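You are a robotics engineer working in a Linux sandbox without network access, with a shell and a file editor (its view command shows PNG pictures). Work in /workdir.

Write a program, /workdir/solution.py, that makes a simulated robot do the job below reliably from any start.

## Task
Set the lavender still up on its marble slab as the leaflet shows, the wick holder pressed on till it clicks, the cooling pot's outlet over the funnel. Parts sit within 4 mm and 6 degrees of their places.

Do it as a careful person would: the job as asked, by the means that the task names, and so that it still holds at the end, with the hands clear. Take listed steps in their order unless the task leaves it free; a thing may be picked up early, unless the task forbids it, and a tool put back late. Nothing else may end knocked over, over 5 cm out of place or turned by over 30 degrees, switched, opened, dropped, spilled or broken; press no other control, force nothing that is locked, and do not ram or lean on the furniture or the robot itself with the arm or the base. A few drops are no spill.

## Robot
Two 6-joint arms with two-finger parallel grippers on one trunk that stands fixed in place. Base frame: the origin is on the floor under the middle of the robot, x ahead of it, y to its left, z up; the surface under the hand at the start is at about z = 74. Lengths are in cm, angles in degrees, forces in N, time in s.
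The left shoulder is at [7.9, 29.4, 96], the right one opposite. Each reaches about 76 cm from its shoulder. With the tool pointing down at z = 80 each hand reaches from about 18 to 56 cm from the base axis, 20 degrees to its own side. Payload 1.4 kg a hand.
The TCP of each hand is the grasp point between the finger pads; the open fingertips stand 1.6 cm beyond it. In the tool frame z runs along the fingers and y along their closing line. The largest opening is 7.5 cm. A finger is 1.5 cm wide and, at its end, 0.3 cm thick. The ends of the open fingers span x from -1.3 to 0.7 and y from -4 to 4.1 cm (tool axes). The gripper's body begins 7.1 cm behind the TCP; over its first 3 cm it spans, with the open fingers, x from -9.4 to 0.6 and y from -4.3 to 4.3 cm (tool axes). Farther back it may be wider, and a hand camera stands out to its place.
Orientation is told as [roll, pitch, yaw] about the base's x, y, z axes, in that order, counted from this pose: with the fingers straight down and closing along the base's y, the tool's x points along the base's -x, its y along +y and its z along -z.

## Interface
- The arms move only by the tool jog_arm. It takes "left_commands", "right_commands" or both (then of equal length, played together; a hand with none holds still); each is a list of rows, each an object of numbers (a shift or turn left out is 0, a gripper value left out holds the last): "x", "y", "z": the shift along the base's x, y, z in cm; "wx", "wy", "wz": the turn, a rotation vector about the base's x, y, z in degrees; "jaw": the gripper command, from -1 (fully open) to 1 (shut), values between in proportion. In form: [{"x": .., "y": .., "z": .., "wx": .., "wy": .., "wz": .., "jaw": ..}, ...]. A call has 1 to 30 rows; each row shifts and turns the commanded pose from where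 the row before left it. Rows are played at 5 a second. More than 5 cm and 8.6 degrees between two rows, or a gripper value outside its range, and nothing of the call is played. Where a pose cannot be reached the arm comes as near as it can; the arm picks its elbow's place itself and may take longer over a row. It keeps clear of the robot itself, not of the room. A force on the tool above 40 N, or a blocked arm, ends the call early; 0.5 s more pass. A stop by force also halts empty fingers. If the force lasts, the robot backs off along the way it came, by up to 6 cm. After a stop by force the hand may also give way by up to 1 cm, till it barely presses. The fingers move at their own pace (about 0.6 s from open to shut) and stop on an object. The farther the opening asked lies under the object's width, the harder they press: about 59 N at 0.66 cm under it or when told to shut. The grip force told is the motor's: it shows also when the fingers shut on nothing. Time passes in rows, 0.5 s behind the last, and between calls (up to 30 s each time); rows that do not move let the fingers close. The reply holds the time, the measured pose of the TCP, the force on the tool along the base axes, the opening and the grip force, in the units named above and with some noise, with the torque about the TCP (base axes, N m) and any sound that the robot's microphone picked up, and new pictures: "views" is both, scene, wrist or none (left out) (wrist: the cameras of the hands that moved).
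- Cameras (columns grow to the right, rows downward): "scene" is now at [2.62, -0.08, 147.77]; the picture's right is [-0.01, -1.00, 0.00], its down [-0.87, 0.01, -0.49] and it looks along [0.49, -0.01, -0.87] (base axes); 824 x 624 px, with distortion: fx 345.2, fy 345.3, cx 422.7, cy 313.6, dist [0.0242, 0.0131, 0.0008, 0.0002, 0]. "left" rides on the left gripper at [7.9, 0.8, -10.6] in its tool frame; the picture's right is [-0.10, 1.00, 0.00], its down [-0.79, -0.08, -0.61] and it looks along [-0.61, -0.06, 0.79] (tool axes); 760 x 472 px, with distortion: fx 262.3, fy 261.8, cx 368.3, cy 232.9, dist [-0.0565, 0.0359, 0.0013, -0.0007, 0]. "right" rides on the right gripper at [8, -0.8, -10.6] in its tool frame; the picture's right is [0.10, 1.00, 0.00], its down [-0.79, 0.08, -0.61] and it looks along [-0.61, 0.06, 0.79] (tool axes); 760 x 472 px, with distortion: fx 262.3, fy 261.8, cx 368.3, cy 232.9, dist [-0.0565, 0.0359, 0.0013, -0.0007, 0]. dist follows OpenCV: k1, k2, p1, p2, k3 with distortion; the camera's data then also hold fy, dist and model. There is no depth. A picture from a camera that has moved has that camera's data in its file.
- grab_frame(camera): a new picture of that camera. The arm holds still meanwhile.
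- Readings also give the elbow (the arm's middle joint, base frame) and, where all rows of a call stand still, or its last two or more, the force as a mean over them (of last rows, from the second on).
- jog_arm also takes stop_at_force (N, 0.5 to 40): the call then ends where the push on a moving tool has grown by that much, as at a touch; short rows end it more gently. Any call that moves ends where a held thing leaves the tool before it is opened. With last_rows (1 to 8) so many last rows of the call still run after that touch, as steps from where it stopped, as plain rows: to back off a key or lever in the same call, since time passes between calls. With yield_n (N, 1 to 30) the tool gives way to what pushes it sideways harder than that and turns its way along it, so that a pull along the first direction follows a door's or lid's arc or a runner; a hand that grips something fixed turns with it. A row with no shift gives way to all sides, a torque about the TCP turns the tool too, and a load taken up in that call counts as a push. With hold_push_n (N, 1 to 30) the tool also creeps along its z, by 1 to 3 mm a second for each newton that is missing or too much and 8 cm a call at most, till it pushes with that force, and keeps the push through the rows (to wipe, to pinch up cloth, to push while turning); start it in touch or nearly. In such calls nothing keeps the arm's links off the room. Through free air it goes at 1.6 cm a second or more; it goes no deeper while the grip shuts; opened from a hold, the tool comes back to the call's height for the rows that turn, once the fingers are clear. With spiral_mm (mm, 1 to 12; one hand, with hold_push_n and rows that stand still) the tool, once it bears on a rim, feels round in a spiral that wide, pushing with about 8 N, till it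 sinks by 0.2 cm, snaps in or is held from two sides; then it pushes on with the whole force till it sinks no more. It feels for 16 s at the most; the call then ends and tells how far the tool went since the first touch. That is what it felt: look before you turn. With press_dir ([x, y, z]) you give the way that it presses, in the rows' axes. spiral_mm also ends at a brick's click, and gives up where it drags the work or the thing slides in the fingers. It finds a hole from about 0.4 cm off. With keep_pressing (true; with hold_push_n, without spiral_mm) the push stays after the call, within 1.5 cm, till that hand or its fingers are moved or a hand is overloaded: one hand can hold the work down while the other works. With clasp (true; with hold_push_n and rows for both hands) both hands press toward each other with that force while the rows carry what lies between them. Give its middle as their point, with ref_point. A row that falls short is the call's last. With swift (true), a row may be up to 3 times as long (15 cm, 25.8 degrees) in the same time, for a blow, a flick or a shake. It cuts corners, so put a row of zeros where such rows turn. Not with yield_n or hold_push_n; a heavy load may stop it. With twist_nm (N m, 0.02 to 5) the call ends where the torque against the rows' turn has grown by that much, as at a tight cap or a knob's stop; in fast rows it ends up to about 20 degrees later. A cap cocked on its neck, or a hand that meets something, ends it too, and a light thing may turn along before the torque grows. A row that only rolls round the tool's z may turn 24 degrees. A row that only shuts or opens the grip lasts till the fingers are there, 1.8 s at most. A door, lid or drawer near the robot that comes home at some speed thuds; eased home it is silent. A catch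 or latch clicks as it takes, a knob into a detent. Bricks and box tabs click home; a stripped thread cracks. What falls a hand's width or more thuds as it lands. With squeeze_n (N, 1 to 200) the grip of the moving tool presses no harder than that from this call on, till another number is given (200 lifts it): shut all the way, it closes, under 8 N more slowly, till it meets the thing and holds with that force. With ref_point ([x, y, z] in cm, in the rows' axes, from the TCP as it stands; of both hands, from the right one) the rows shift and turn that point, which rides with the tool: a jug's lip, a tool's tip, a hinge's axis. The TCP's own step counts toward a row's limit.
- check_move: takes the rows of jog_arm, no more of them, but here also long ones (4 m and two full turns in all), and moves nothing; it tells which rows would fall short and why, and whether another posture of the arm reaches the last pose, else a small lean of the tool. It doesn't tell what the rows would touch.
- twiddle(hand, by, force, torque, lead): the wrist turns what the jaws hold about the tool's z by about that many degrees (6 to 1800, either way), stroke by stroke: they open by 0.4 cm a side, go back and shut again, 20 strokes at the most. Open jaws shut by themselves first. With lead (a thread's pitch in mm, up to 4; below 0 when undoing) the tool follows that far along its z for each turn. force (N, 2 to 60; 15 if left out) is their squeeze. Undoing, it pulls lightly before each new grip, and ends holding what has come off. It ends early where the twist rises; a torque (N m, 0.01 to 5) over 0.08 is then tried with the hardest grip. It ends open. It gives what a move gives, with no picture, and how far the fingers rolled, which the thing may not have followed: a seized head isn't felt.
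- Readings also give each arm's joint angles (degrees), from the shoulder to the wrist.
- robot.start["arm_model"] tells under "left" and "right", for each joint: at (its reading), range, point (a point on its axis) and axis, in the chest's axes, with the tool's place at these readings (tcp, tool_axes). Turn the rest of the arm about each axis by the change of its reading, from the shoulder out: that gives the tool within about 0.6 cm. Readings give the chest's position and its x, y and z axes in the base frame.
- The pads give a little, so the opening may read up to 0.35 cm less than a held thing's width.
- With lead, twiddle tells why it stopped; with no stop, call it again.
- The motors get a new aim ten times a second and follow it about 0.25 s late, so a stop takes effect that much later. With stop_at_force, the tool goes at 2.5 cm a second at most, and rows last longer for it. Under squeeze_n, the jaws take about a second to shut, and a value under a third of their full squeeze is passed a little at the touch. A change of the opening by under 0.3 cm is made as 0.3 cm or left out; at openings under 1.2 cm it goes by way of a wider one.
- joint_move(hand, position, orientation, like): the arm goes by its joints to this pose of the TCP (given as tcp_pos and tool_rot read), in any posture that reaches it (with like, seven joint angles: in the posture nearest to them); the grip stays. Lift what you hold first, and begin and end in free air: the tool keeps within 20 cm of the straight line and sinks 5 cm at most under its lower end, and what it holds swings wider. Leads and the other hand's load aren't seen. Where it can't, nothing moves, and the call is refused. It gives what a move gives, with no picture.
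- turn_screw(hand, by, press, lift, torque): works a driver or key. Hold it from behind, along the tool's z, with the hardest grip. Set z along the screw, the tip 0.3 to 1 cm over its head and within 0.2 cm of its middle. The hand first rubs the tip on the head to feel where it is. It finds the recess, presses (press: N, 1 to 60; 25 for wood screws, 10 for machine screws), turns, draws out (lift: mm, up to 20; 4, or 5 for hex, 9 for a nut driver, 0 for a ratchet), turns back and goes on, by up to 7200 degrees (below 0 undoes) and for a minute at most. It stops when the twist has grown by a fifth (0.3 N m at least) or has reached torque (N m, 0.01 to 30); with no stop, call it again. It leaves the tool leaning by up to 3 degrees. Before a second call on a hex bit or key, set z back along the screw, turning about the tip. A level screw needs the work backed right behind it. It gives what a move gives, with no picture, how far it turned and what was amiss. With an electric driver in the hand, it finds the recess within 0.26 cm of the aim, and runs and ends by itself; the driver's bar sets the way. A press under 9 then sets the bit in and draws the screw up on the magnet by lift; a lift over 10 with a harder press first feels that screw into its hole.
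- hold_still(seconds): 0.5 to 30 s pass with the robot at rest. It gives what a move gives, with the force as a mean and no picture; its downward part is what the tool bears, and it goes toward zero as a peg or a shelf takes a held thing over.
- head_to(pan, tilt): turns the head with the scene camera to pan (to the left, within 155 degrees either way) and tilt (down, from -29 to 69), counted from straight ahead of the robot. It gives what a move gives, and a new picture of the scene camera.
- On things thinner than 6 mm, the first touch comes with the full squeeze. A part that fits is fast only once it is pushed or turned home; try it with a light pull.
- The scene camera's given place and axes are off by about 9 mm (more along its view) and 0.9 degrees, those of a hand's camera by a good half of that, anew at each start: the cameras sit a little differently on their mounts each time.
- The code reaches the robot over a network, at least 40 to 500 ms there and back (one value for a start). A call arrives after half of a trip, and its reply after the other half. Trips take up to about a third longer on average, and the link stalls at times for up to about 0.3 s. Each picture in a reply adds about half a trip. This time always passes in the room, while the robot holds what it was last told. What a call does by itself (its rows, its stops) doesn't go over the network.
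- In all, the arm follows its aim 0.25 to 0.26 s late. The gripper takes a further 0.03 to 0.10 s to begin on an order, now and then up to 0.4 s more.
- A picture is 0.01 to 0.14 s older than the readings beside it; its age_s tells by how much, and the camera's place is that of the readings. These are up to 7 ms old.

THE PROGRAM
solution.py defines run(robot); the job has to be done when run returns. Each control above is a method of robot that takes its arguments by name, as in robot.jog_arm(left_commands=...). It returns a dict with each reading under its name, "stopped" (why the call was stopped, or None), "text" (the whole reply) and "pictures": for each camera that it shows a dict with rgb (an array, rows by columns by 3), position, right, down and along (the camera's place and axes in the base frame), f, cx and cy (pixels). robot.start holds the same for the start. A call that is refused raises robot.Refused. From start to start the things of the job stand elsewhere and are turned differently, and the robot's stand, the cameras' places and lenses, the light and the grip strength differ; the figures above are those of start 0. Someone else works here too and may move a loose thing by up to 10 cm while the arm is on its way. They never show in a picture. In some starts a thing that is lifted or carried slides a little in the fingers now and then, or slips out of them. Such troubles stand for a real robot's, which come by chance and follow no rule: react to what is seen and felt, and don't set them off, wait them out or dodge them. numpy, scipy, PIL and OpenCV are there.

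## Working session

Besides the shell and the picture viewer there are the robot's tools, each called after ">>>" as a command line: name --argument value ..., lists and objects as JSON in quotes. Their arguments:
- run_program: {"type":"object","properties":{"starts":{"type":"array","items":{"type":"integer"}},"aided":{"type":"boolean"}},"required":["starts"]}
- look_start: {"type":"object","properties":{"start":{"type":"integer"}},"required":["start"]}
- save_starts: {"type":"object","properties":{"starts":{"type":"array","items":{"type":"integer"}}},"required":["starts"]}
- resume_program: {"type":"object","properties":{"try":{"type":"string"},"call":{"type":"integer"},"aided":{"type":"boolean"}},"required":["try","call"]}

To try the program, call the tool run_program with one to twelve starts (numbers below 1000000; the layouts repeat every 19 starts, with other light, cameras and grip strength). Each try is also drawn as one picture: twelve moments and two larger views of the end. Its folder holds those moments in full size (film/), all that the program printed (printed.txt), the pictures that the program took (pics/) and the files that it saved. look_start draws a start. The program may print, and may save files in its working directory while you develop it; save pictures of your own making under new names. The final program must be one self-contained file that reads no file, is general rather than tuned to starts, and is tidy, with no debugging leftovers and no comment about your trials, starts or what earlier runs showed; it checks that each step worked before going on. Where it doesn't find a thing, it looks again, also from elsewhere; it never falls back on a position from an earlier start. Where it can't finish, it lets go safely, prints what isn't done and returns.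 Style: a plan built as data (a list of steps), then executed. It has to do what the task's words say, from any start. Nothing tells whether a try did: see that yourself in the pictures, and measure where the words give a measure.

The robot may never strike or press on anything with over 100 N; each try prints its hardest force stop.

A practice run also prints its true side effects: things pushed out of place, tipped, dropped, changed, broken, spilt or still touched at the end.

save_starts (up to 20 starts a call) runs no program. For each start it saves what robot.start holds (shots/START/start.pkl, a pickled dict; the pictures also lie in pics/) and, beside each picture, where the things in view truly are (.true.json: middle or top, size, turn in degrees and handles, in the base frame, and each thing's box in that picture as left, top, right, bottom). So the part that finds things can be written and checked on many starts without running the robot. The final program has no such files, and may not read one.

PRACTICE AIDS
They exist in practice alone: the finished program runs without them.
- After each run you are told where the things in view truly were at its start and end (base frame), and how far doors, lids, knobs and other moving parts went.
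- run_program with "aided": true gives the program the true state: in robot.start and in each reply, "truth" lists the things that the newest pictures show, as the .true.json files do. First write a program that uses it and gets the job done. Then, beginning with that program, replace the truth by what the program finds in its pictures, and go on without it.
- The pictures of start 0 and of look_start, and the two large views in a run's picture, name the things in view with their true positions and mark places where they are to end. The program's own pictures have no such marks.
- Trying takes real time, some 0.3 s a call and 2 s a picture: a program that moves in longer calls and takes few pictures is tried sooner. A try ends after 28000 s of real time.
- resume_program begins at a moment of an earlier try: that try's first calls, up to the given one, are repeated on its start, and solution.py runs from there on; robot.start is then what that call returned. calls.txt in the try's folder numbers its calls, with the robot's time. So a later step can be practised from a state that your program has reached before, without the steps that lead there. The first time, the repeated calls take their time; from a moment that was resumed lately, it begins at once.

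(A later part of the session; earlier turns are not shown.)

```bash
cd /workdir/dev; cat src/40_sight.py src/42_fit.py src/45_find.py
```

```text
# ----------------------------------------------------------------------------------- pictures

DIRECTIONS = 8
CLEAR_EDGE = 0.035
REACH = 60
MARGINS = ((0, 0), (REACH, REACH), (REACH, REACH))
PAINTS = ["table", "white", "grey", "black", "blue", "purple", "wood", "copper", "brass", "walnut"]


class View:
    """One picture, with its lens and the pose of its camera (x right, y down, z along)."""

    def __init__(self, picture):
        self.rgb, self.dist = picture["rgb"], np.array(picture["dist"], float)
        self.focal = np.array([picture["f"], picture["fy"]])
        self.centre = np.array([picture["cx"], picture["cy"]])
        axes = np.array([picture["right"], picture["down"], picture["along"]]).T
        self.eye = pose(picture["position"], Rotation.from_matrix(axes).as_matrix())
        self.tones = cv2.GaussianBlur(np.sqrt(self.rgb.astype(np.float32) / 255 + 0.02), (0, 0), 0.7)
        self.free = np.pad(np.ones(np.subtract(self.rgb.shape[:2], 6), np.uint8), 3)

    def pixels(self, points):
        seen = local(self.eye, points)
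        x, y = np.moveaxis(seen[..., :2] / np.maximum(seen[..., 2:], 0.5), -1, 0)
        k1, k2, p1, p2, _ = self.dist
        r = np.minimum(x * x + y * y, 6)
        gain = 1 + k1 * r + k2 * r * r + 2 * p1 * y + 2 * p2 * x
        return np.stack([x * gain + p2 * r, y * gain + p1 * r], -1) * self.focal + self.centre

    def rays(self, pixels):
        plane = (np.reshape(pixels, (-1, 1, 2)) - self.centre) / self.focal
        plane = cv2.undistortPointsIter(plane, np.eye(3), self.dist, None, None, (3, 30, 1e-8))[:, 0]
        return unit(np.c_[plane, np.ones(len(plane))]) @ self.eye[:3, :3].T

    def meeting(self, pixels, height):
        """Where the rays through pixels meet a level plane."""
        rays = self.rays(pixels)
        return self.eye[:3, 3] + rays * ((height - self.eye[2, 3]) / np.minimum(rays[:, 2], -1e-3))[:, None]

    def sample(self, image, pixels):
        if not len(pixels):
            return np.zeros(pixels.shape[:-1] + image.shape[2:])
        values = cv2.remap(image, pixels.reshape(len(pixels), -1, 2).astype(np.float32), None, cv2.INTER_LINEAR)
        return values.reshape(pixels.shape[:-1] + image.shape[2:])

    def shows(self, points):
        inside = self.sample(self.free, self.pixels(points)) > 0
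        return inside & (local(self.eye, points)[:, 2] > 3)

    def mask_fingers(self, tool, opening):
        outline = np.vstack([FINGER, (0.6, 3.4, -6.3), (0.6, 3.4, -8), (-4.8, 0, -8)]) + [0, opening / 2, 0]
        covered = np.zeros_like(self.free)
        for side in (1, -1):
            cv2.fillPoly(covered, [np.round(self.pixels(apply(tool, outline * [1, side, 1]))).astype(np.int32)], 1)
        covered[335:] = 1
        self.free[cv2.dilate(covered, np.ones((9, 9), np.uint8)) > 0] = 0

    def mask_spheres(self, centres, radii):
        depths = local(self.eye, centres)[:, 2]
        ahead = depths > np.maximum(0.4 * norm(centres - self.eye[:3, 3]), 5)
        for pixel, radius in zip(self.pixels(centres[ahead]), ((1.2 * radii + 2) * self.focal[0] / depths)[ahead]):
            cv2.circle(self.free, tuple(int(p) for p in pixel), int(radius), 0, -1)

    def peaks(self, pixels, normals, reach):
        """Offsets and strengths of the edges that cross the lines along the normals."""
        steps = np.arange(-2 * reach - 3, 2 * reach + 4) / 2
        lines = pixels[:, None] + steps[:, None] * normals[:, None]
        beside = 1.2 * normals[:, None, ::-1] * [1, -1]
        tones = sum(self.sample(self.tones, lines + k * beside) for k in (-1, 0, 1)) / 3
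        slope = norm(tones[:, 2:] - tones[:, :-2])
        left, middle, right = slope[:, :-2], slope[:, 1:-1], slope[:, 2:]
        peak = (middle > left) & (middle >= right) & (self.sample(self.free, lines[:, 2:-2]) > 0)
        return steps[2:-2] + peak * (left - right) / np.minimum(left - 2 * middle + right, -1e-9) / 4, middle * peak

    @cached_property
    def ridges(self):
        """For each of several directions, where edges run across it, less the clutter about."""
        dx, dy = (cv2.Sobel(self.tones, -1, *order, scale=0.25) for order in ((1, 0), (0, 1)))
        xx, xy, yy = (cv2.transform(a * b, np.ones((1, 3))) for a, b in ((dx, dx), (dx, dy), (dy, dy)))
        layers = []
        for angle in np.arange(DIRECTIONS) * np.pi / DIRECTIONS:
            cos, sin = float(np.cos(angle)), float(np.sin(angle))
            across = np.maximum(cos * cos * xx + 2 * cos * sin * xy + sin * sin * yy, 0)
            ridge = np.minimum(np.sqrt(across) * (across / (xx + yy + 1e-6)) ** 2 / 0.07, 1) * self.free
            layers.append(cv2.GaussianBlur(ridge, (0, 0), 0.9) - 0.7 * cv2.blur(ridge, (13, 13)))
        return np.pad(layers, MARGINS)

    @cached_property
    def paints(self):
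        """For each paint, how much each pixel looks like it, judged against the table top."""
        logs = np.log(cv2.GaussianBlur(self.rgb.astype(np.float32), (0, 0), 0.7) + 8)
        spots = np.array(list(product(range(28, 75, 2), range(-46, 47, 2), [TABLE])))
        spots = spots[self.shows(spots)]
        samples = self.sample(logs, self.pixels(spots)) if len(spots) else logs[::20, ::20].reshape(-1, 3)
        warmth = samples[:, 0] - samples[:, 2]
        red, green, blue = cv2.split(logs - np.median(samples[warmth <= np.percentile(warmth, 70)], axis=0))
        warm, leaf, light = red - blue, green - (red + blue) / 2, (red + green + blue) / 3
        metal, yellow = ramp(warm, 0.5, 1.1), leaf / np.maximum(warm, 0.5)
        pale = ramp(warm, 0.06, 0.22) * ramp(warm, 0.7, 0.5)
        looks = {"table": ramp(abs(warm), 0.25, 0.12) * ramp(abs(leaf), 0.12, 0.06) * ramp(light, -0.9, -0.6),
                 "white": pale * ramp(light, -0.25, 0.15),
                 "grey": pale * ramp(light, -0.7, -0.4) * ramp(light, 0.55, 0.3),
                 "black": ramp(light, -0.6, -1.0) * ramp(abs(warm), 0.7, 0.45),
                 "blue": ramp(warm, -0.3, -0.65),
                 "purple": ramp(leaf, -0.12, -0.3) * ramp(warm, 0.6, 0.3),
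                 "wood": ramp(warm, 0.42, 0.6) * ramp(warm, 1.3, 1.0) * ramp(light, -0.6, -0.2),
                 "copper": metal * ramp(yellow, 0.28, 0.17),
                 "brass": metal * ramp(yellow, 0.1, 0.2),
                 "walnut": metal * ramp(abs(yellow - 0.13), 0.16, 0.07) * ramp(light, -0.2, -0.5)}
        return np.pad([looks[paint] * self.free for paint in PAINTS], MARGINS)

    def paint(self, name):
        return self.paints[PAINTS.index(name), REACH:-REACH, REACH:-REACH]


def first(row):
    return row[0]


def ramp(values, zero, one):
    return np.clip((values - zero) / (one - zero), 0, 1)


def slide(stack, layers, pixels, weights, reach):
    """The weighted sum of a stack's layers at pixels, for every shift of them up to reach."""
    windows = sliding_window_view(stack, (2 * reach + 1,) * 2, axis=(1, 2))
    last = np.subtract(windows.shape[2:0:-1], 1)
    columns, rows = np.clip(np.round(pixels).astype(int) + REACH - reach, 0, last).T
    return np.tensordot(weights.astype(np.float32), windows[layers, rows, columns], 1)


def summits(score, count):
    """The shifts at the highest local peaks of a score, with their heights."""
    rows, columns = np.nonzero(score == cv2.dilate(score, np.ones((3, 3), np.uint8)))
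    best = np.argsort(-score[rows, columns])[:count]
    return np.c_[columns, rows][best] - len(score) // 2, score[rows, columns][best]


def paint_score(view, part, frame, reach, others=()):
    """How well the colours inside and around a part's outline suit it, for every shift."""
    eye, corners = view.eye[:3, 3], view.pixels(apply(frame, part.skin))
    low, size = corners.min(0), np.ptp(corners, axis=0)
    step = np.sqrt(size.prod()) / 20 + 0.1
    grid = np.stack(np.meshgrid(*[np.arange(a - 4 * step, a + b + 4 * step, step) for a, b in zip(low, size)]), -1)
    pixels = grid.reshape(-1, 2)
    rays, distance = view.rays(pixels), norm(apply(frame, part.middle)[0] - eye)
    usable = view.sample(view.free, pixels) > 0
    for other, place in others:
        usable &= ~other.hides(local(place, eye + rays * distance), local(place, eye))
    paints = np.full(len(pixels), "", object)
    for shape in part.shapes:
        place = frame @ shape.frame
        paints[shape.hides(local(place, eye + rays * (distance + part.radius)), local(place, eye))] = shape.paint
    covered = (paints != "").astype(np.uint8).reshape(grid.shape[:2])
    around = usable & (cv2.dilate(covered, np.ones((7, 7), np.uint8)) > cv2.dilate(covered, None)).ravel()
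    paints[around] = part.paint
    inside = usable & np.isin(paints, PAINTS) & ~around
    weights = (inside / max(inside.sum(), 1) - around / max(around.sum(), 1))[inside | around]
    layers = np.array([PAINTS.index(paint) for paint in paints[inside | around]], int)
    return slide(view.paints, layers, pixels[inside | around], weights, reach)


class Outline:
    """The edges of a part that a view ought to show."""

    def __init__(self, view, part, frame, others=()):
        self.eye = local(frame, view.eye[:3, 3])
        self.gap = np.clip(4 * norm(self.eye - part.middle) / view.focal[0], part.radius / 25, 0.8)
        rows = part.edges(self.eye, self.gap)
        points = apply(frame, rows[:, :3])
        keep = view.shows(points)
        for other, place in others:
            sight = unit(view.eye[:3, 3] - points)
            near = keep & (norm(np.cross(apply(place, other.middle) - points, sight)) < other.radius)
            if near.any():
                keep[near] = ~other.hides(local(place, points[near]), local(place, view.eye[:3, 3]))
        self.view, self.rows, self.weights = view, rows[keep], rows[keep, 6]
        self.share = self.weights.sum() / (rows[:, 6].sum() + 1e-9)
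        self.enough = self.weights.sum() > (8 if self.share > 0.3 else 30)

    def middle(self, frame):
        return apply(frame, np.average(self.rows[:, :3], 0, self.weights))[0]

    def drawn(self, frame):
        """Pixels, their normals, and how far the body's motions move them along these."""
        points = apply(frame, self.rows[:, :3])
        pixels = self.view.pixels(points)
        slopes = (self.view.pixels(points[:, None] + 1e-3 * np.eye(3)) - pixels[:, None]) * 1e3
        along = unit(np.einsum("na,nab->nb", self.rows[:, 3:6] @ frame[:3, :3].T, slopes))
        normals = along[:, ::-1] * [1, -1]
        pull = np.einsum("nab,nb->na", slopes, normals)
        return pixels, normals, np.c_[pull, np.cross(points - frame[:3, 3], pull)]

    def overlap(self, frame, reach):
        """How well the outline lies on the picture's edges, for every shift up to reach."""
        pixels, normals, _ = self.drawn(frame)
        layers = np.round(heading(normals) / 180 * DIRECTIONS).astype(int) % DIRECTIONS
        return slide(self.view.ridges, layers, pixels, self.weights / self.weights.sum(), reach)


def nearest_edges(offsets, strengths, expected, width):
    merit = np.minimum(strengths, 2 * CLEAR_EDGE) * np.exp(-0.5 * ((offsets - expected[:, None]) / width) ** 2)
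    best = np.arange(len(merit)), merit.argmax(1)
    return offsets[best], np.minimum(strengths[best] / CLEAR_EDGE, 1) ** 2


def settle(outline, frame, expected, stiffness, widths):
    """Pulls an outline onto the edges near it, against springs toward the expected pose."""
    for width in widths:
        pixels, normals, jacobian = outline.drawn(frame)
        offsets, strengths = outline.view.peaks(pixels, normals, int(2 * width + 2))
        step, strain = np.zeros(6), motion_between(expected, frame)
        for _ in range(4):
            found, clear = nearest_edges(offsets, strengths, jacobian @ step, width)
            trust = outline.weights * clear / (1 + ((found - jacobian @ step) / (0.6 * width)) ** 2) ** 2
            information = (jacobian.T * trust) @ jacobian / width ** 2
            pull = (jacobian.T * trust) @ found / width ** 2
            step = np.linalg.solve(information + stiffness, pull - stiffness @ strain)
        frame = nudged(frame, step)
    return frame, information, trust.sum() / outline.weights.sum()



@dataclass
class Fit:
    """A pose that suits a picture, with what the picture alone says about it."""
    frame: np.ndarray
    information: np.ndarray
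    pull: np.ndarray
    quality: float
    surprise: float
    outline: Outline

    @property
    def merit(self):
        return self.quality - 0.006 * self.surprise

    def evidence(self, expected):
        """Information matrix and vector about the expected pose, capped for the shapes' flaws."""
        view, middle = self.outline.view, self.outline.middle(self.frame)
        sight = middle - view.eye[:3, 3]
        pixels = self.outline.drawn(self.frame)[0]
        flaw = (0.3 / (norm(pixels.std(0)) + 1) + 0.002) * max(0.5 / self.quality, 1) ** 2
        floor = block_diag(np.eye(3) * (0.2 * norm(sight) / view.focal[0] + 0.01) ** 2
                           + np.outer(sight, sight) * flaw ** 2, np.eye(3) * (1.5 * flaw) ** 2)
        lever = carried(self.frame[:3, 3] - middle)
        cap = np.linalg.inv(np.eye(6) + self.information @ lever @ floor @ lever.T)
        return cap @ self.information, cap @ (self.information @ motion_between(expected, self.frame) + self.pull)


def guesses(outline, part, expected, spread, others):
    """Poses within the spread at which an outline roughly meets the picture, and by how many pixels."""
    view, middle = outline.view, outline.middle(expected)
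    jacobian = outline.drawn(expected)[2]
    metric = (jacobian.T * outline.weights) @ jacobian / outline.weights.sum()
    blur = np.sqrt(np.trace(metric @ spread))
    if blur < 1.2:
        return [expected], blur
    shifting = (view.pixels(middle + 1e-3 * np.eye(3)) - view.pixels(middle)).T * 1e3 @ carried(middle - expected[:3, 3])[:3]
    shift_spread = shifting @ spread @ shifting.T + 0.3 * np.eye(2)
    gain = spread @ shifting.T @ np.linalg.inv(shift_spread)
    root = np.linalg.cholesky(spread - gain @ shifting @ spread + 1e-10 * np.eye(6))
    sizes, modes = np.linalg.eigh(root.T @ metric @ root)
    count = int(min(np.sqrt(sizes[-1]), 6))
    reach = int(min(3.5 * np.sqrt(shift_spread.diagonal().max()) + 2, REACH))
    shifts = np.stack(np.meshgrid(*[np.arange(-reach, reach + 1)] * 2), -1)
    base = -0.006 * np.sum(shifts @ np.linalg.inv(shift_spread) * shifts, axis=-1)
    if blur > 2.5 and part.paint:
        base += 0.6 * paint_score(view, part, expected, reach, others)
    found = []
    for amount in np.arange(-count, count + 1) * 2.5 / max(count, 1):
        frame = nudged(expected, amount * root @ modes[:, -1])
        score = (outline.overlap(frame, reach) + base - 0.006 * amount ** 2).astype(np.float32)
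        found += [(height, nudged(frame, gain @ shift)) for shift, height in zip(*summits(score, 2))]
    found.sort(key=first, reverse=True)
    return [frame for height, frame in found[:4] if height > found[0][0] - 0.12], np.sqrt(sizes[:-1].sum() + 1)


def fit(view, part, expected, spread, others=()):
    """The best fit of a part to a view, or None where too little of it would show."""
    outline = Outline(view, part, expected, others)
    if not outline.enough:
        return None
    spread = spread + np.diag(np.repeat([0.02, 0.002], 3) ** 2)
    stiffness, fits = np.linalg.inv(spread), []
    starts, blur = guesses(outline, part, expected, spread, others)
    for frame in starts:
        if blur > 1.2:
            frame = settle(outline, frame, expected, stiffness, [w for w in (8, 5, 3, 2) if w < 1 + blur])[0]
        again = outline if frame is expected else Outline(view, part, frame, others)
        if again.enough:
            frame, information, quality = settle(again, frame, expected, stiffness, (1.5, 1, 1))
            strain = motion_between(expected, frame)
            fits.append(Fit(frame, information, stiffness @ strain, quality, strain @ stiffness @ strain, again))
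    return max(fits, key=lambda each: each.merit, default=None)


class Fingers:
    """The outline of the open fingers, which shows how a camera sits on its hand."""
    paint, middle, radius = None, np.zeros(3), 5.0

    @staticmethod
    def edges(eye, gap):
        rows = []
        for side, (start, end) in product((1, -1), zip(FINGER, FINGER[1:])):
            count = max(3, int(norm(end - start) / gap))
            points = start + (np.arange(count)[:, None] + 0.5) / count * (end - start) + (0, WIDEST / 2, 0)
            rows.append(np.c_[points, np.tile(np.r_[unit(end - start), 1], (count, 1))] * (1, side, 1, 1, side, 1, 1))
        return np.vstack(rows)


# ------------------------------------------------------------------- finding parts on the table

LARGE = ("slab", "leaflet", "pipe rest")
LIKELY = 0.95
# What tells the yaw of a nearly round part: a line along its spout or post, and the gap to the free space beside it.
FINS = {"pot": (np.linspace((3.9, 0, 1.88), (7.0, 0, 1.72), 12), 0.85),
        "trivet": (np.linspace((2.85, 2.85, 1.3), (2.85, 2.85, 4.5), 12), 1.3)}


def table_spots(view):
    """A grid of points on as much of the table top as the view shows."""
    top = view.paint("table") > 0.5
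    top = cv2.morphologyEx(top.astype(np.uint8), cv2.MORPH_OPEN, np.ones((7, 7), np.uint8))
    spots = np.array(list(product(np.arange(20, 92, 0.7), np.arange(-64, 64, 0.7), [TABLE])))
    spots = spots[view.shows(spots)]
    pieces = cv2.connectedComponents(cv2.dilate(top, np.ones((11, 11), np.uint8)))[1] * top
    middle = view.sample(pieces.astype(np.float32), np.round(view.pixels(spots[abs(spots[:, 1]) < 35])))
    if not middle.any():
        return spots[:0]
    piece = np.bincount(middle[middle > 0].astype(int)).argmax()
    cv2.fillConvexPoly(top, cv2.convexHull(cv2.findNonZero((pieces == piece).astype(np.uint8))), 2)
    return spots[view.sample(top, view.pixels(spots)) == 2]


def likeness(view, part, frame, reach):
    """The best score of a part near a pose on the table, and the pose that has it."""
    outline = Outline(view, part, frame)
    if outline.share < 0.35:
        return 0.0, frame
    score = outline.overlap(frame, reach) * min(1, outline.share + 0.3) + paint_score(view, part, frame, reach)
    (shift,), (height,) = summits(score, 1)
    mark = apply(frame, part.mark)
    return height, pose(view.meeting(view.pixels(mark) + shift, mark[0, 2])[0] - mark[0]) @ frame


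def candidates(view, spots, part, rest, yaws):
    """Likely poses of a part that rests on the table in a given way, with their scores."""
    if not len(spots):
        return []
    spacing = np.clip(0.55 * part.radius, 2, 10)
    scale = view.focal[0] / np.median(norm(spots - view.eye[:3, 3]))
    paint = cv2.GaussianBlur(view.paint(part.paint), (0, 0), 0.25 * min(part.radius, 15) * scale + 0.5)
    amounts = view.sample(paint, view.pixels(spots + apply(rest, part.mark)))
    seeds = []
    while amounts.max() > 0.2 and len(seeds) < 30:
        seeds.append(spots[amounts.argmax()])
        amounts[norm(spots - seeds[-1]) < 1.5 * spacing] = 0

    def best(frame, turns, reach):
        mark = apply(frame, part.mark)[0]
        turned = standing(mark, np.array(turns, float)) @ pose(-mark) @ frame
        return max((likeness(view, part, each, reach) for each in turned), key=first)

    reach = min(int(0.9 * spacing * scale), REACH)
    found = sorted((best(pose(seed) @ rest, yaws, reach) for seed in seeds), key=first)[-8:]
    if len(yaws) > 1:
        found = [best(frame, (-8, -4, 0, 4, 8), reach // 2 + 1) for _, frame in found]
    return [best(frame, (-4, -2, 0, 2, 4) if len(yaws) > 1 else (0,), reach // 2 + 1) for _, frame in found]


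def ways_to_rest(name, fallen):
    """The poses in which a part may rest on the table, each with the yaws to try."""
    part = KIT[name]
    if name == "leaflet":
        yield part.resting(), range(-120, -59, 12)
    else:
        yield part.resting(), range(0, part.period or 1, 20 if name in LARGE else part.period // 3 or 1)
    if fallen and part.topples:
        yield part.resting(part.topples), range(0, 360, 24)


def turned_right(view, name, frame):
    """A part's pose turned to where its spout or posts stand out from the table, and how plainly."""
    part, (line, gap), eye = KIT[name], FINS[name], view.eye[:3, 3]
    frames = frame @ standing((0, 0, 0), np.arange(0, 360, 2.0))
    points = apply(frames, line)
    across = gap * unit(np.cross(points[:, -1:] - points[:, :1], points - eye))
    on, left, right = (view.sample(view.paint("table"), view.pixels(points + k * across)) for k in (0, 1, -1))
    points = points.reshape(-1, 3)
    seen = view.shows(points) & ~part.shapes[0].hides(local(frame, points), local(frame, eye))
    score = (((left + right) / 4 + np.minimum(left, right) / 2 - on - 0.15) * seen.reshape(on.shape)).mean(1)
    score = gaussian_filter1d(score.reshape(-1, part.period // 2).mean(0), 1.5, mode="wrap")
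    return frames[score.argmax()], score.max()


def on_its_rest(view, rest):
    """The pose of the pipe, which can turn about the post of its rest."""
    frames = rest @ standing(PIPE_AT_REST.seat, np.array(PIPE_TURNS, float))
    scores = [likeness(view, KIT["pipe"], frame, 3)[0] for frame in frames]
    return frames[np.argmax(scores + 0.3 * np.equal(PIPE_TURNS, 0))]


def survey(view, names, known, fallen):
    """The poses of the named parts on the table in a view, clear of the known things.

    The large things are found first. The small parts then share the likely places out.
    Those that have `fallen` may also lie on their sides; it holds a bonus for these poses.
    """
    spots, found = table_spots(view), {}
    eye = view.eye[:3, 3]

    def free(points):
        keep = np.ones(len(points), bool)
        for name, frame in {**known, **found}.items():
            keep &= ~KIT[name].hides(local(frame, points), local(frame, eye))
            keep &= KIT[name].distance(local(frame, points * (1, 1, 0) + (TABLE + 0.7) * UP)) > 0.5
        return keep

    def share_out(group):
        places, scores, frames = [], np.zeros((len(group), 16 * len(group))), {}
        open_spots = spots[free(spots + UP)]
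        for row, name in enumerate(group):
            for rest, yaws in ways_to_rest(name, name in fallen):
                for score, frame in candidates(view, open_spots, KIT[name], rest, yaws):
                    mark = apply(frame, KIT[name].mark)
                    column = next((k for k, at in enumerate(places) if norm((at - mark)[0, :2]) < 2.8), len(places))
                    places += [mark] * (column == len(places))
                    merit = score + (fallen[name] if lean(frame) > 1 else 0)
                    if score > LIKELY * (0.6 if name == "leaflet" else 1) and merit > scores[row, column] and free(mark)[0]:
                        scores[row, column], frames[row, column] = merit, frame
        found.update({group[row]: frames[row, column] for row, column in zip(*linear_sum_assignment(-scores))
                      if (row, column) in frames})

    for name in LARGE:
        if name in names:
            share_out([name])
    if "pipe" in names and "pipe rest" in {**known, **found}:
        found["pipe"] = on_its_rest(view, {**known, **found}["pipe rest"])
    share_out([name for name in names if name not in (*LARGE, "pipe")])
    for name in found.keys() & FINS.keys():
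        found[name] = turned_right(view, name, found[name])[0]
    return found
```

```bash
cd /workdir/dev; cat src/50_belief.py src/55_scene.py src/60_control.py
```

```text
# ------------------------------------------------------------------------------------- belief

def spreads(shift, turn):
    """A covariance from deviations in cm and degrees, each given for all three axes or for each."""
    return np.diag(np.r_[np.broadcast_to(shift, 3), np.radians(np.broadcast_to(turn, 3))] ** 2)


# An arm's errors: joint offsets, flex under its weight, backlash, base shift, and the slack that is left.
OFFSETS, FLEX, BACKLASH, BASE, SLACK = slice(0, 6), slice(6, 12), slice(12, 18), slice(18, 21), slice(21, 27)
SLACK_SPREAD = spreads(0.1, 0.18)
ARM_SPREAD = block_diag(np.diag(np.r_[[2.2] * 6, 0.01, 0.15, 0.15, 0.4, 0.4, 0.4, [0.12] * 6, 0.2, 0.2, 0.3] ** 2),
                        SLACK_SPREAD)


class Belief:
    """A Kalman filter over the errors of both arms and the poses of cameras and things.

    A camera or thing either stands in the room or rides with a hand; its pose and its errors
    are then kept in that hand's tool frame.
    """

    def __init__(self):
        self.covariance, self.slots = np.zeros((0, 0)), {}
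        self.errors, self.postures, self.frames, self.carriers = {}, {}, {}, {}
        for hand in SIDES:
            self.errors[hand] = np.zeros(len(ARM_SPREAD))
            self.postures[hand] = STRAIGHT_AHEAD, np.zeros(6)
            self.open(hand, ARM_SPREAD)
            self.put(hand + " camera", MOUNTS[hand], spreads((0.35, 0.35, 0.45), 0.35), hand)

    def open(self, name, spread):
        """Starts the errors of something afresh."""
        if name not in self.slots:
            self.slots[name] = slice(len(self.covariance), len(self.covariance) + len(spread))
            self.covariance = np.pad(self.covariance, (0, len(spread)))
        slot = self.slots[name]
        self.covariance[slot], self.covariance[:, slot] = 0, 0
        self.covariance[slot, slot] = spread

    def put(self, name, frame, spread, carrier=None):
        self.frames[name], self.carriers[name] = frame, carrier
        self.open(name, spread)

    def doubt(self, name, spread):
        self.covariance[self.slots[name], self.slots[name]] += spread

    def moved(self, hand, joints, sense):
        """Takes a new reading of an arm; its slack is forgotten as the posture changes."""
        kept = np.exp(-norm(joints - self.postures[hand][0]) / 25)
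        self.postures[hand] = joints, sense
        slot = np.arange(len(self.covariance))[self.slots[hand]][SLACK]
        self.errors[hand][SLACK] *= kept
        self.covariance[slot] *= kept
        self.covariance[:, slot] *= kept
        self.covariance[np.ix_(slot, slot)] += (1 - kept ** 2) * SLACK_SPREAD

    def bias(self, hand, joints):
        """By how much the joints truly stand off their readings."""
        errors = self.errors[hand]
        return errors[OFFSETS] + errors[FLEX] * LINKAGES[hand].weight_moments(joints)

    def tool(self, hand, joints):
        """The true pose of a tool at these readings."""
        errors, sense = self.errors[hand], self.postures[hand][1]
        tool = LINKAGES[hand].tool(joints + self.bias(hand, joints) + errors[BACKLASH] * sense)
        return nudged(tool, errors[SLACK] + np.r_[errors[BASE], 0, 0, 0])

    def posture(self, hand, tool):
        """The readings at which a tool truly has this pose; NaN where there are none."""
        linkage = LINKAGES[hand]
        joints = linkage.solve(tool) - self.bias(hand, self.postures[hand][0])
        for _ in range(3):
            if np.isfinite(joints).all():
                joints = joints + np.linalg.solve(linkage.jacobian(joints + self.bias(hand, joints), tool[:3, 3]),
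                                                  motion_between(self.tool(hand, joints), tool))
        return joints

    def locate(self, name):
        """The pose of something in the room, and how it depends on the filter's errors."""
        slopes = np.zeros((6, len(self.covariance)))
        if name in SIDES:
            (joints, sense), linkage = self.postures[name], LINKAGES[name]
            tool = self.tool(name, joints)
            turning = linkage.jacobian(joints + self.bias(name, joints), tool[:3, 3])
            slopes[:, self.slots[name]] = np.c_[turning, turning * linkage.weight_moments(joints), turning * sense,
                                                np.eye(6, 3), np.eye(6)]
            return tool, slopes
        base = np.eye(4)
        if self.carriers[name]:
            base, slopes = self.locate(self.carriers[name])
            slopes = carried(base[:3, :3] @ self.frames[name][:3, 3]) @ slopes
        slopes[:, self.slots[name]] = block_diag(base[:3, :3], base[:3, :3])
        return base @ self.frames[name], slopes

    def frame(self, name):
        return self.locate(name)[0]

    def against(self, name, other):
        """The pose of something, and how the errors move it as seen from something else."""
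        (frame, slopes), (base, base_slopes) = self.locate(name), self.locate(other)
        return frame, slopes - carried(frame[:3, 3] - base[:3, 3]) @ base_slopes

    def hand_over(self, name, carrier):
        """Lets a thing ride with a hand from now on, or stand in the room."""
        frame, slopes = self.against(name, carrier) if carrier else self.locate(name)
        back = np.linalg.inv(self.frame(carrier)) if carrier else np.eye(4)
        change = np.eye(len(self.covariance))
        change[self.slots[name]] = block_diag(back[:3, :3], back[:3, :3]) @ slopes
        self.covariance = change @ self.covariance @ change.T
        self.frames[name], self.carriers[name] = back @ frame, carrier

    def learn(self, slopes, information, vector):
        """Takes in evidence, in information form, about the quantities slopes @ errors."""
        shared = self.covariance @ slopes.T
        gain = shared @ np.linalg.inv(np.eye(len(slopes)) + information @ slopes @ shared)
        self.covariance -= gain @ information @ shared.T
        self.covariance = (self.covariance + self.covariance.T) / 2
        correction = gain @ vector
        for name, slot in self.slots.items():
            if name in SIDES:
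                self.errors[name] += correction[slot]
            else:
                self.frames[name] = nudged(self.frames[name], correction[slot])

    def tie(self, name, other, frame, spread):
        """Takes in that a thing has this pose and is fixed to another, within a spread."""
        now, slopes = self.against(name, other) if other else self.locate(name)
        information = np.linalg.inv(spread)
        self.learn(slopes, information, information @ motion_between(now, frame))


class Scene(Belief):
    """The belief, fed with pictures."""

    def __init__(self):
        super().__init__()
        self.openings = dict.fromkeys(SIDES, WIDEST)
        self.things, self.unsure = [], {}

    @property
    def missing(self):
        return [name for name in KIT if name not in self.things]

    def placed(self, *left_out):
        """The known things with their poses, as obstacles or as what blocks a view."""
        return [(KIT[name], self.frame(name)) for name in self.things if name not in left_out]

    def arm_spheres(self, hand):
        joints = self.postures[hand][0]
        return LINKAGES[hand].spheres(joints + self.bias(hand, joints), self.openings[hand])

    def view(self, camera, picture):
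        """A picture with its camera's likely pose, and with the robot's own body masked."""
        view = View(picture)
        view.eye = self.frame(camera)
        for hand in SIDES:
            if camera == hand + " camera":
                view.mask_fingers(self.frame(hand), self.openings[hand])
            else:
                view.mask_spheres(*self.arm_spheres(hand))
        return view

    def take(self, found, name, camera):
        frame, slopes = self.against(name, camera)
        self.learn(slopes, *found.evidence(frame))

    def see_fingers(self, hand, picture):
        camera, view = hand + " camera", View(picture)
        view.eye = self.frame(camera)
        view.tones = np.minimum(view.tones, np.percentile(view.tones[380:470, 300:440], 60) + 0.14)
        tool, slopes = self.against(hand, camera)
        found = fit(view, Fingers, tool, slopes @ self.covariance @ slopes.T)
        if found and found.quality > 0.4:
            self.take(found, hand, camera)
        return found

    def add(self, name, frame):
        """Notes a part that was found on the table."""
        turn = (3, 3, 8) if lean(frame) > 1 else (0.1, 0.1, 4 if KIT[name].period else 0.1)
        self.put(name, frame, spreads((1.5, 1.5, 0.03 * turn[0] + 0.03), turn))
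        self.things.append(name)
        if name in FINS:
            self.unsure[name] = 0.0

    def lose(self, name):
        """Forgets a thing that is no longer where it was."""
        self.carriers[name] = None
        self.unsure.pop(name, None)
        self.things = [other for other in self.things if other != name]

    def slip(self, name, sink, shift, swing, tilt):
        """The spread of a held part's pose: it may sink and shift, swing about the closing line and tilt."""
        spread, up = spreads(shift, (tilt, swing, tilt)), self.frame(self.carriers[name])[2, :3]
        spread[:3, :3] += sink ** 2 * np.outer(up, up)
        lever = carried(self.frames[name][:3, 3] - PAD)
        return lever @ spread @ lever.T

    def try_fit(self, view, camera, name, doubt=np.zeros((6, 6))):
        """Fits one thing to a view; `doubt` widens the spread of its pose for this fit."""
        view.eye = self.frame(camera)
        frame, slopes = self.against(name, camera)
        own = slopes[:, self.slots[name]]
        spread = slopes @ self.covariance @ slopes.T + own @ doubt @ own.T
        return fit(view, KIT[name], frame, spread, self.placed(name))

    def presence(self, name, found):
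        """How plainly a thing shows where it was fitted, by its edges and its colours."""
        return found.quality + 0.4 * paint_score(found.outline.view, KIT[name], found.frame, 2, self.placed(name)).max()

    def check_yaws(self, view):
        """Turns nearly round parts to the yaw that the plainest view so far has shown."""
        for name, plainest in list(self.unsure.items()):
            frame, plain = turned_right(view, name, self.frame(name))
            turn = wrapped(heading(frame[:3, 0]) - heading(self.frame(name)[:3, 0]), KIT[name].period)
            if plain > plainest + 0.02 and abs(turn) > 10:
                self.frames[name] = frame
                self.doubt(name, spreads(0, (0, 0, 5)))
            self.unsure[name] = max(plain, plainest)
            if plain > 0.25:
                del self.unsure[name]

    def see(self, view, camera, main=None, mishap=None):
        """Fits all things in a view, the plainest first and the `main` one last, and returns their fits.

        A mishap may have upset the main thing within that spread; this is believed only if it fits far better.
        """
        fits = {}
        sizes = {name: KIT[name].radius / norm(apply(self.frame(name), KIT[name].middle)[0] - view.eye[:3, 3])
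                 for name in self.things if name != "leaflet" or camera == "head"}
        for name in sorted(sizes, key=lambda name: (name == main, -sizes[name])):
            if sizes[name] * view.focal[0] < 7 and camera != "head":
                continue
            found = self.try_fit(view, camera, name)
            if found and name == main and mishap is not None:
                upset = self.try_fit(view, camera, name, mishap)
                if upset and upset.quality > max(1.6 * found.quality, 0.25):
                    self.doubt(name, mishap)
                    found = upset
            if found:
                fits[name] = found
                if found.quality > (0.22 if name == main else 0.3) and found.surprise < 30:
                    self.take(found, name, camera)
        view.eye = self.frame(camera)
        self.check_yaws(view)
        return fits


# -------------------------------------------------------------------------------- arm control

# Degrees by which each joint trails its command, and how that grows with the N m that it bears.
FRICTION_LAG = np.array([0.365, 0.4, 0.6, 1.05, 1.01, 0.79])
LAG_PER_MOMENT = np.array([0, 0.135, 0.079, 0.13, 0, 0])
SAG_PER_MOMENT = np.array([0, -0.029, -0.04, -0.025, 0, 0])
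STICTION = np.array([0.12, 0.17, 0.22, 0.11, 0.14, 0.11])
STIFFNESS = np.radians([80, 80, 80, 10, 10, 10])
JITTER = np.array([0.125, 0.096, 0.165, 0.112, 0.177, 0.104])
COMMAND_NOISE = spreads(0.07, 0.13)
ROW_KEYS = ("x", "y", "z", "wx", "wy", "wz")


class Arm:
    """Drives one arm to joint readings, leading each joint by the lag of its friction and its load."""

    def __init__(self, robot, scene, hand):
        self.robot, self.scene, self.hand, self.linkage = robot, scene, hand, LINKAGES[hand]
        self.sense, self.lag, self.clicked = np.zeros(6), FRICTION_LAG, False
        self.read(robot.start)
        self.command = self.joints
        self.bear(0)

    @property
    def tool(self):
        return self.scene.frame(self.hand)

    def bear(self, load, point=PAD, doubt=0.0):
        """Sets the weight in N that hangs on a point of the tool; below 0, the tool presses down.

        While there is doubt about it, it is learned from how far the moves fall short.
        """
        self.load, self.load_point, self.load_variance = load, point, doubt ** 2

    def give(self, joints):
        """The degrees by which each joint has to be led for each newton of load."""
        point = apply(self.linkage.tool(joints), self.load_point)[0]
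        return np.degrees(self.linkage.jacobian(joints, point)[2]) / 100 / STIFFNESS

    def read(self, reply):
        axes = Rotation.from_euler("xyz", reply[self.hand + "_tool_rot"], degrees=True).as_matrix()
        self.joints = self.linkage.solve(pose(reply[self.hand + "_tcp_pos"], axes @ POINTING_DOWN))
        self.reply, self.opening = reply, reply[self.hand + "_gripper_width"]
        self.clicked |= any(sound in str(reply.get("heard")) for sound in ("snap", "click"))
        self.scene.moved(self.hand, self.joints, self.sense)
        self.scene.openings[self.hand] = self.opening

    def jog(self, rows, **options):
        self.read(self.robot.jog_arm(**{self.hand + "_commands": rows}, **options))
        if self.reply["stopped"]:
            self.command = self.joints
            raise Trouble(self.reply["stopped"])
        if "out of reach" in self.reply["text"]:
            reply = self.reply
            self.catch_up()
            self.reply = reply

    def catch_up(self):
        """Gives the last command anew: a row that falls short changes it, and so does a stop of either arm."""
        tool = self.linkage.tool(self.command)
        turn = Rotation.from_matrix(tool[:3, :3] @ POINTING_DOWN).as_euler("xyz", degrees=True)
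        with suppress(self.robot.Refused):
            self.read(self.robot.joint_move(hand=self.hand, position=tool[:3, 3].tolist(), orientation=turn.tolist(),
                                            like=np.insert(self.command, 2, 0).tolist()))

    def set_opening(self, opening, **options):
        self.jog([{"jaw": jaw_for(opening)}], **options)

    def lead(self, posture, moving=True):
        """The command that brings the joints to a posture."""
        moments, bent = self.linkage.weight_moments(posture), self.load * self.give(posture)
        lag = self.lag + LAG_PER_MOMENT * abs(moments - bent * STIFFNESS)
        lead = SAG_PER_MOMENT * moments + bent + self.sense * lag * np.where(moving, 1, 0.25)
        return np.clip(posture + lead, JOINT_LOW, JOINT_HIGH)

    def play(self, commands, opening=None, look=False):
        """Plays one row for each command, comes to rest and, if asked, takes a picture."""
        tools, rows = self.linkage.tool(np.array([self.command, *commands])), []
        for start, end in zip(tools, tools[1:]):
            motion = motion_between(start, end) * np.repeat([1, np.degrees(1)], 3)
            count = int(max(norm(motion[:3]) / 4.9, norm(motion[3:]) / 8.4)) + 1
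            rows += [dict(zip(ROW_KEYS, map(float, motion / count))) for _ in range(count)]
        rows += [{"z": 0.0}] * (1 + look)
        if opening is not None:
            rows[0]["jaw"] = jaw_for(opening)
        self.command = commands[-1]
        for begin in range(0, len(rows), 30):
            self.jog(rows[begin:begin + 30], **({"views": "wrist"} if look and begin + 30 >= len(rows) else {}))

    def push(self, posture, force, point):
        """Presses straight down with a point of the tool, on what it rests on in that posture."""
        self.bear(-force, point)
        self.play(np.linspace(self.command, self.lead(posture), 4)[1:])

    def follow(self, postures, **options):
        """Goes through postures, one a row, and learns the load from how far the joints fall short."""
        moving = abs(postures - self.joints).max(0) > 0.04
        commands, last = [], self.joints
        for posture in postures:
            self.sense = np.clip(self.sense + (posture - last) / 0.05, -1, 1)
            commands.append(self.lead(posture, moving))
            last = posture
        self.play(commands, **options)
        give = self.give(last)
        gain = self.load_variance * give * moving * (abs(self.sense) == 1) / (2 * JITTER) ** 2
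        self.load += gain @ (last - self.joints) / (1 + gain @ give)
        self.load_variance /= 1 + gain @ give

    def travel(self, waypoints, speed, **options):
        """Goes through postures in free air, easing into and out of each, and learns the joints' lag."""
        postures = []
        for start, end in zip(waypoints, waypoints[1:]):
            tools = self.linkage.tool(np.linspace(start, end, 9))
            turn = Rotation.from_matrix(tools[1:, :3, :3] @ tools[:-1, :3, :3].swapaxes(1, 2)).magnitude()
            steps = np.maximum(norm(np.diff(tools[:, :3, 3], axis=0)) / 4.4, np.degrees(turn) / 7.6)
            along = np.r_[0, np.cumsum(np.maximum(steps, abs(end - start).max() / 80) + 1e-9)] / speed
            strides = np.r_[0.5, np.ones(max(int(np.ceil(along[-1] - 1.4)), 0)), 0.65, 0.25]
            shares = np.interp(np.cumsum(strides) / strides.sum() * along[-1], along, np.linspace(0, 1, 9))
            postures += list(start + shares[:, None] * (end - start))
        self.follow(np.array(postures), **options)
        self.lag = self.lag + 0.12 * (abs(end - start) > 2) * np.clip((end - self.joints) * self.sense, -0.5, 0.5)

    def posture(self, tool):
        joints = self.scene.posture(self.hand, tool)
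        if joint_room(joints) < 0:
            raise Trouble(f"out of the {self.hand} arm's reach")
        return joints

    def glide(self, *tools, stride=1.3, **options):
        """Moves the tool along straight lines through poses, `stride` cm a row at most."""
        postures, start = [], self.linkage.tool(self.joints)
        for tool in tools:
            motion = motion_between(start, self.linkage.tool(self.posture(tool)))
            count = int(max(norm(motion[:3]) / stride, np.degrees(norm(motion[3:])) / 5)) + 1
            postures += [self.linkage.solve(nudged(start, motion * (k + 1) / count)) for k in range(count)]
            start = nudged(start, motion)
        postures.insert(-1, 0.7 * postures[-1] + 0.3 * ([self.joints] + postures)[-2])
        self.follow(np.array(postures), **options)

    def trim(self, tool, point, weights, tolerance, tries=4):
        """Brings a point that rides with the tool to its goal, moving as few joints as will do.

        Each joint that moves adds its own jitter. Returns the weighted error that is left.
        """
        for attempt in range(tries + 1):
            now = self.tool @ pose(point)
            error = motion_between(now, tool @ pose(point)) * weights
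            if norm(error) < tolerance or attempt == tries:
                break
            used = np.array(list(product((0, 1), repeat=6)))
            slopes = self.linkage.jacobian(self.joints, now[:3, 3]) * weights[:, None] * used[:, None]
            steps = np.linalg.pinv(slopes) @ error * used
            inverse = np.linalg.inv(self.linkage.jacobian(self.joints, self.tool[:3, 3]))
            noise = np.diag(JITTER ** 2) + inverse @ COMMAND_NOISE @ inverse.T
            risk = norm(error - np.einsum("nab,nb->na", slopes, steps)) ** 2 + np.einsum("nab,bc,nac->n", slopes, noise, slopes)
            risk += (0.012 * norm(steps) ** 2) ** 2
            if risk.argmin() == 0:
                break
            step = steps[risk.argmin()]
            step -= self.scene.errors[self.hand][BACKLASH] * (np.sign(step) - self.sense) * (step != 0)
            self.follow(self.joints + np.array([[0.6], [1]]) * (step + STICTION * np.sign(step)))
        return norm(error)


def jaw_for(opening):
    return float(np.clip(1 - 2 * opening / WIDEST, -1, 1))
```

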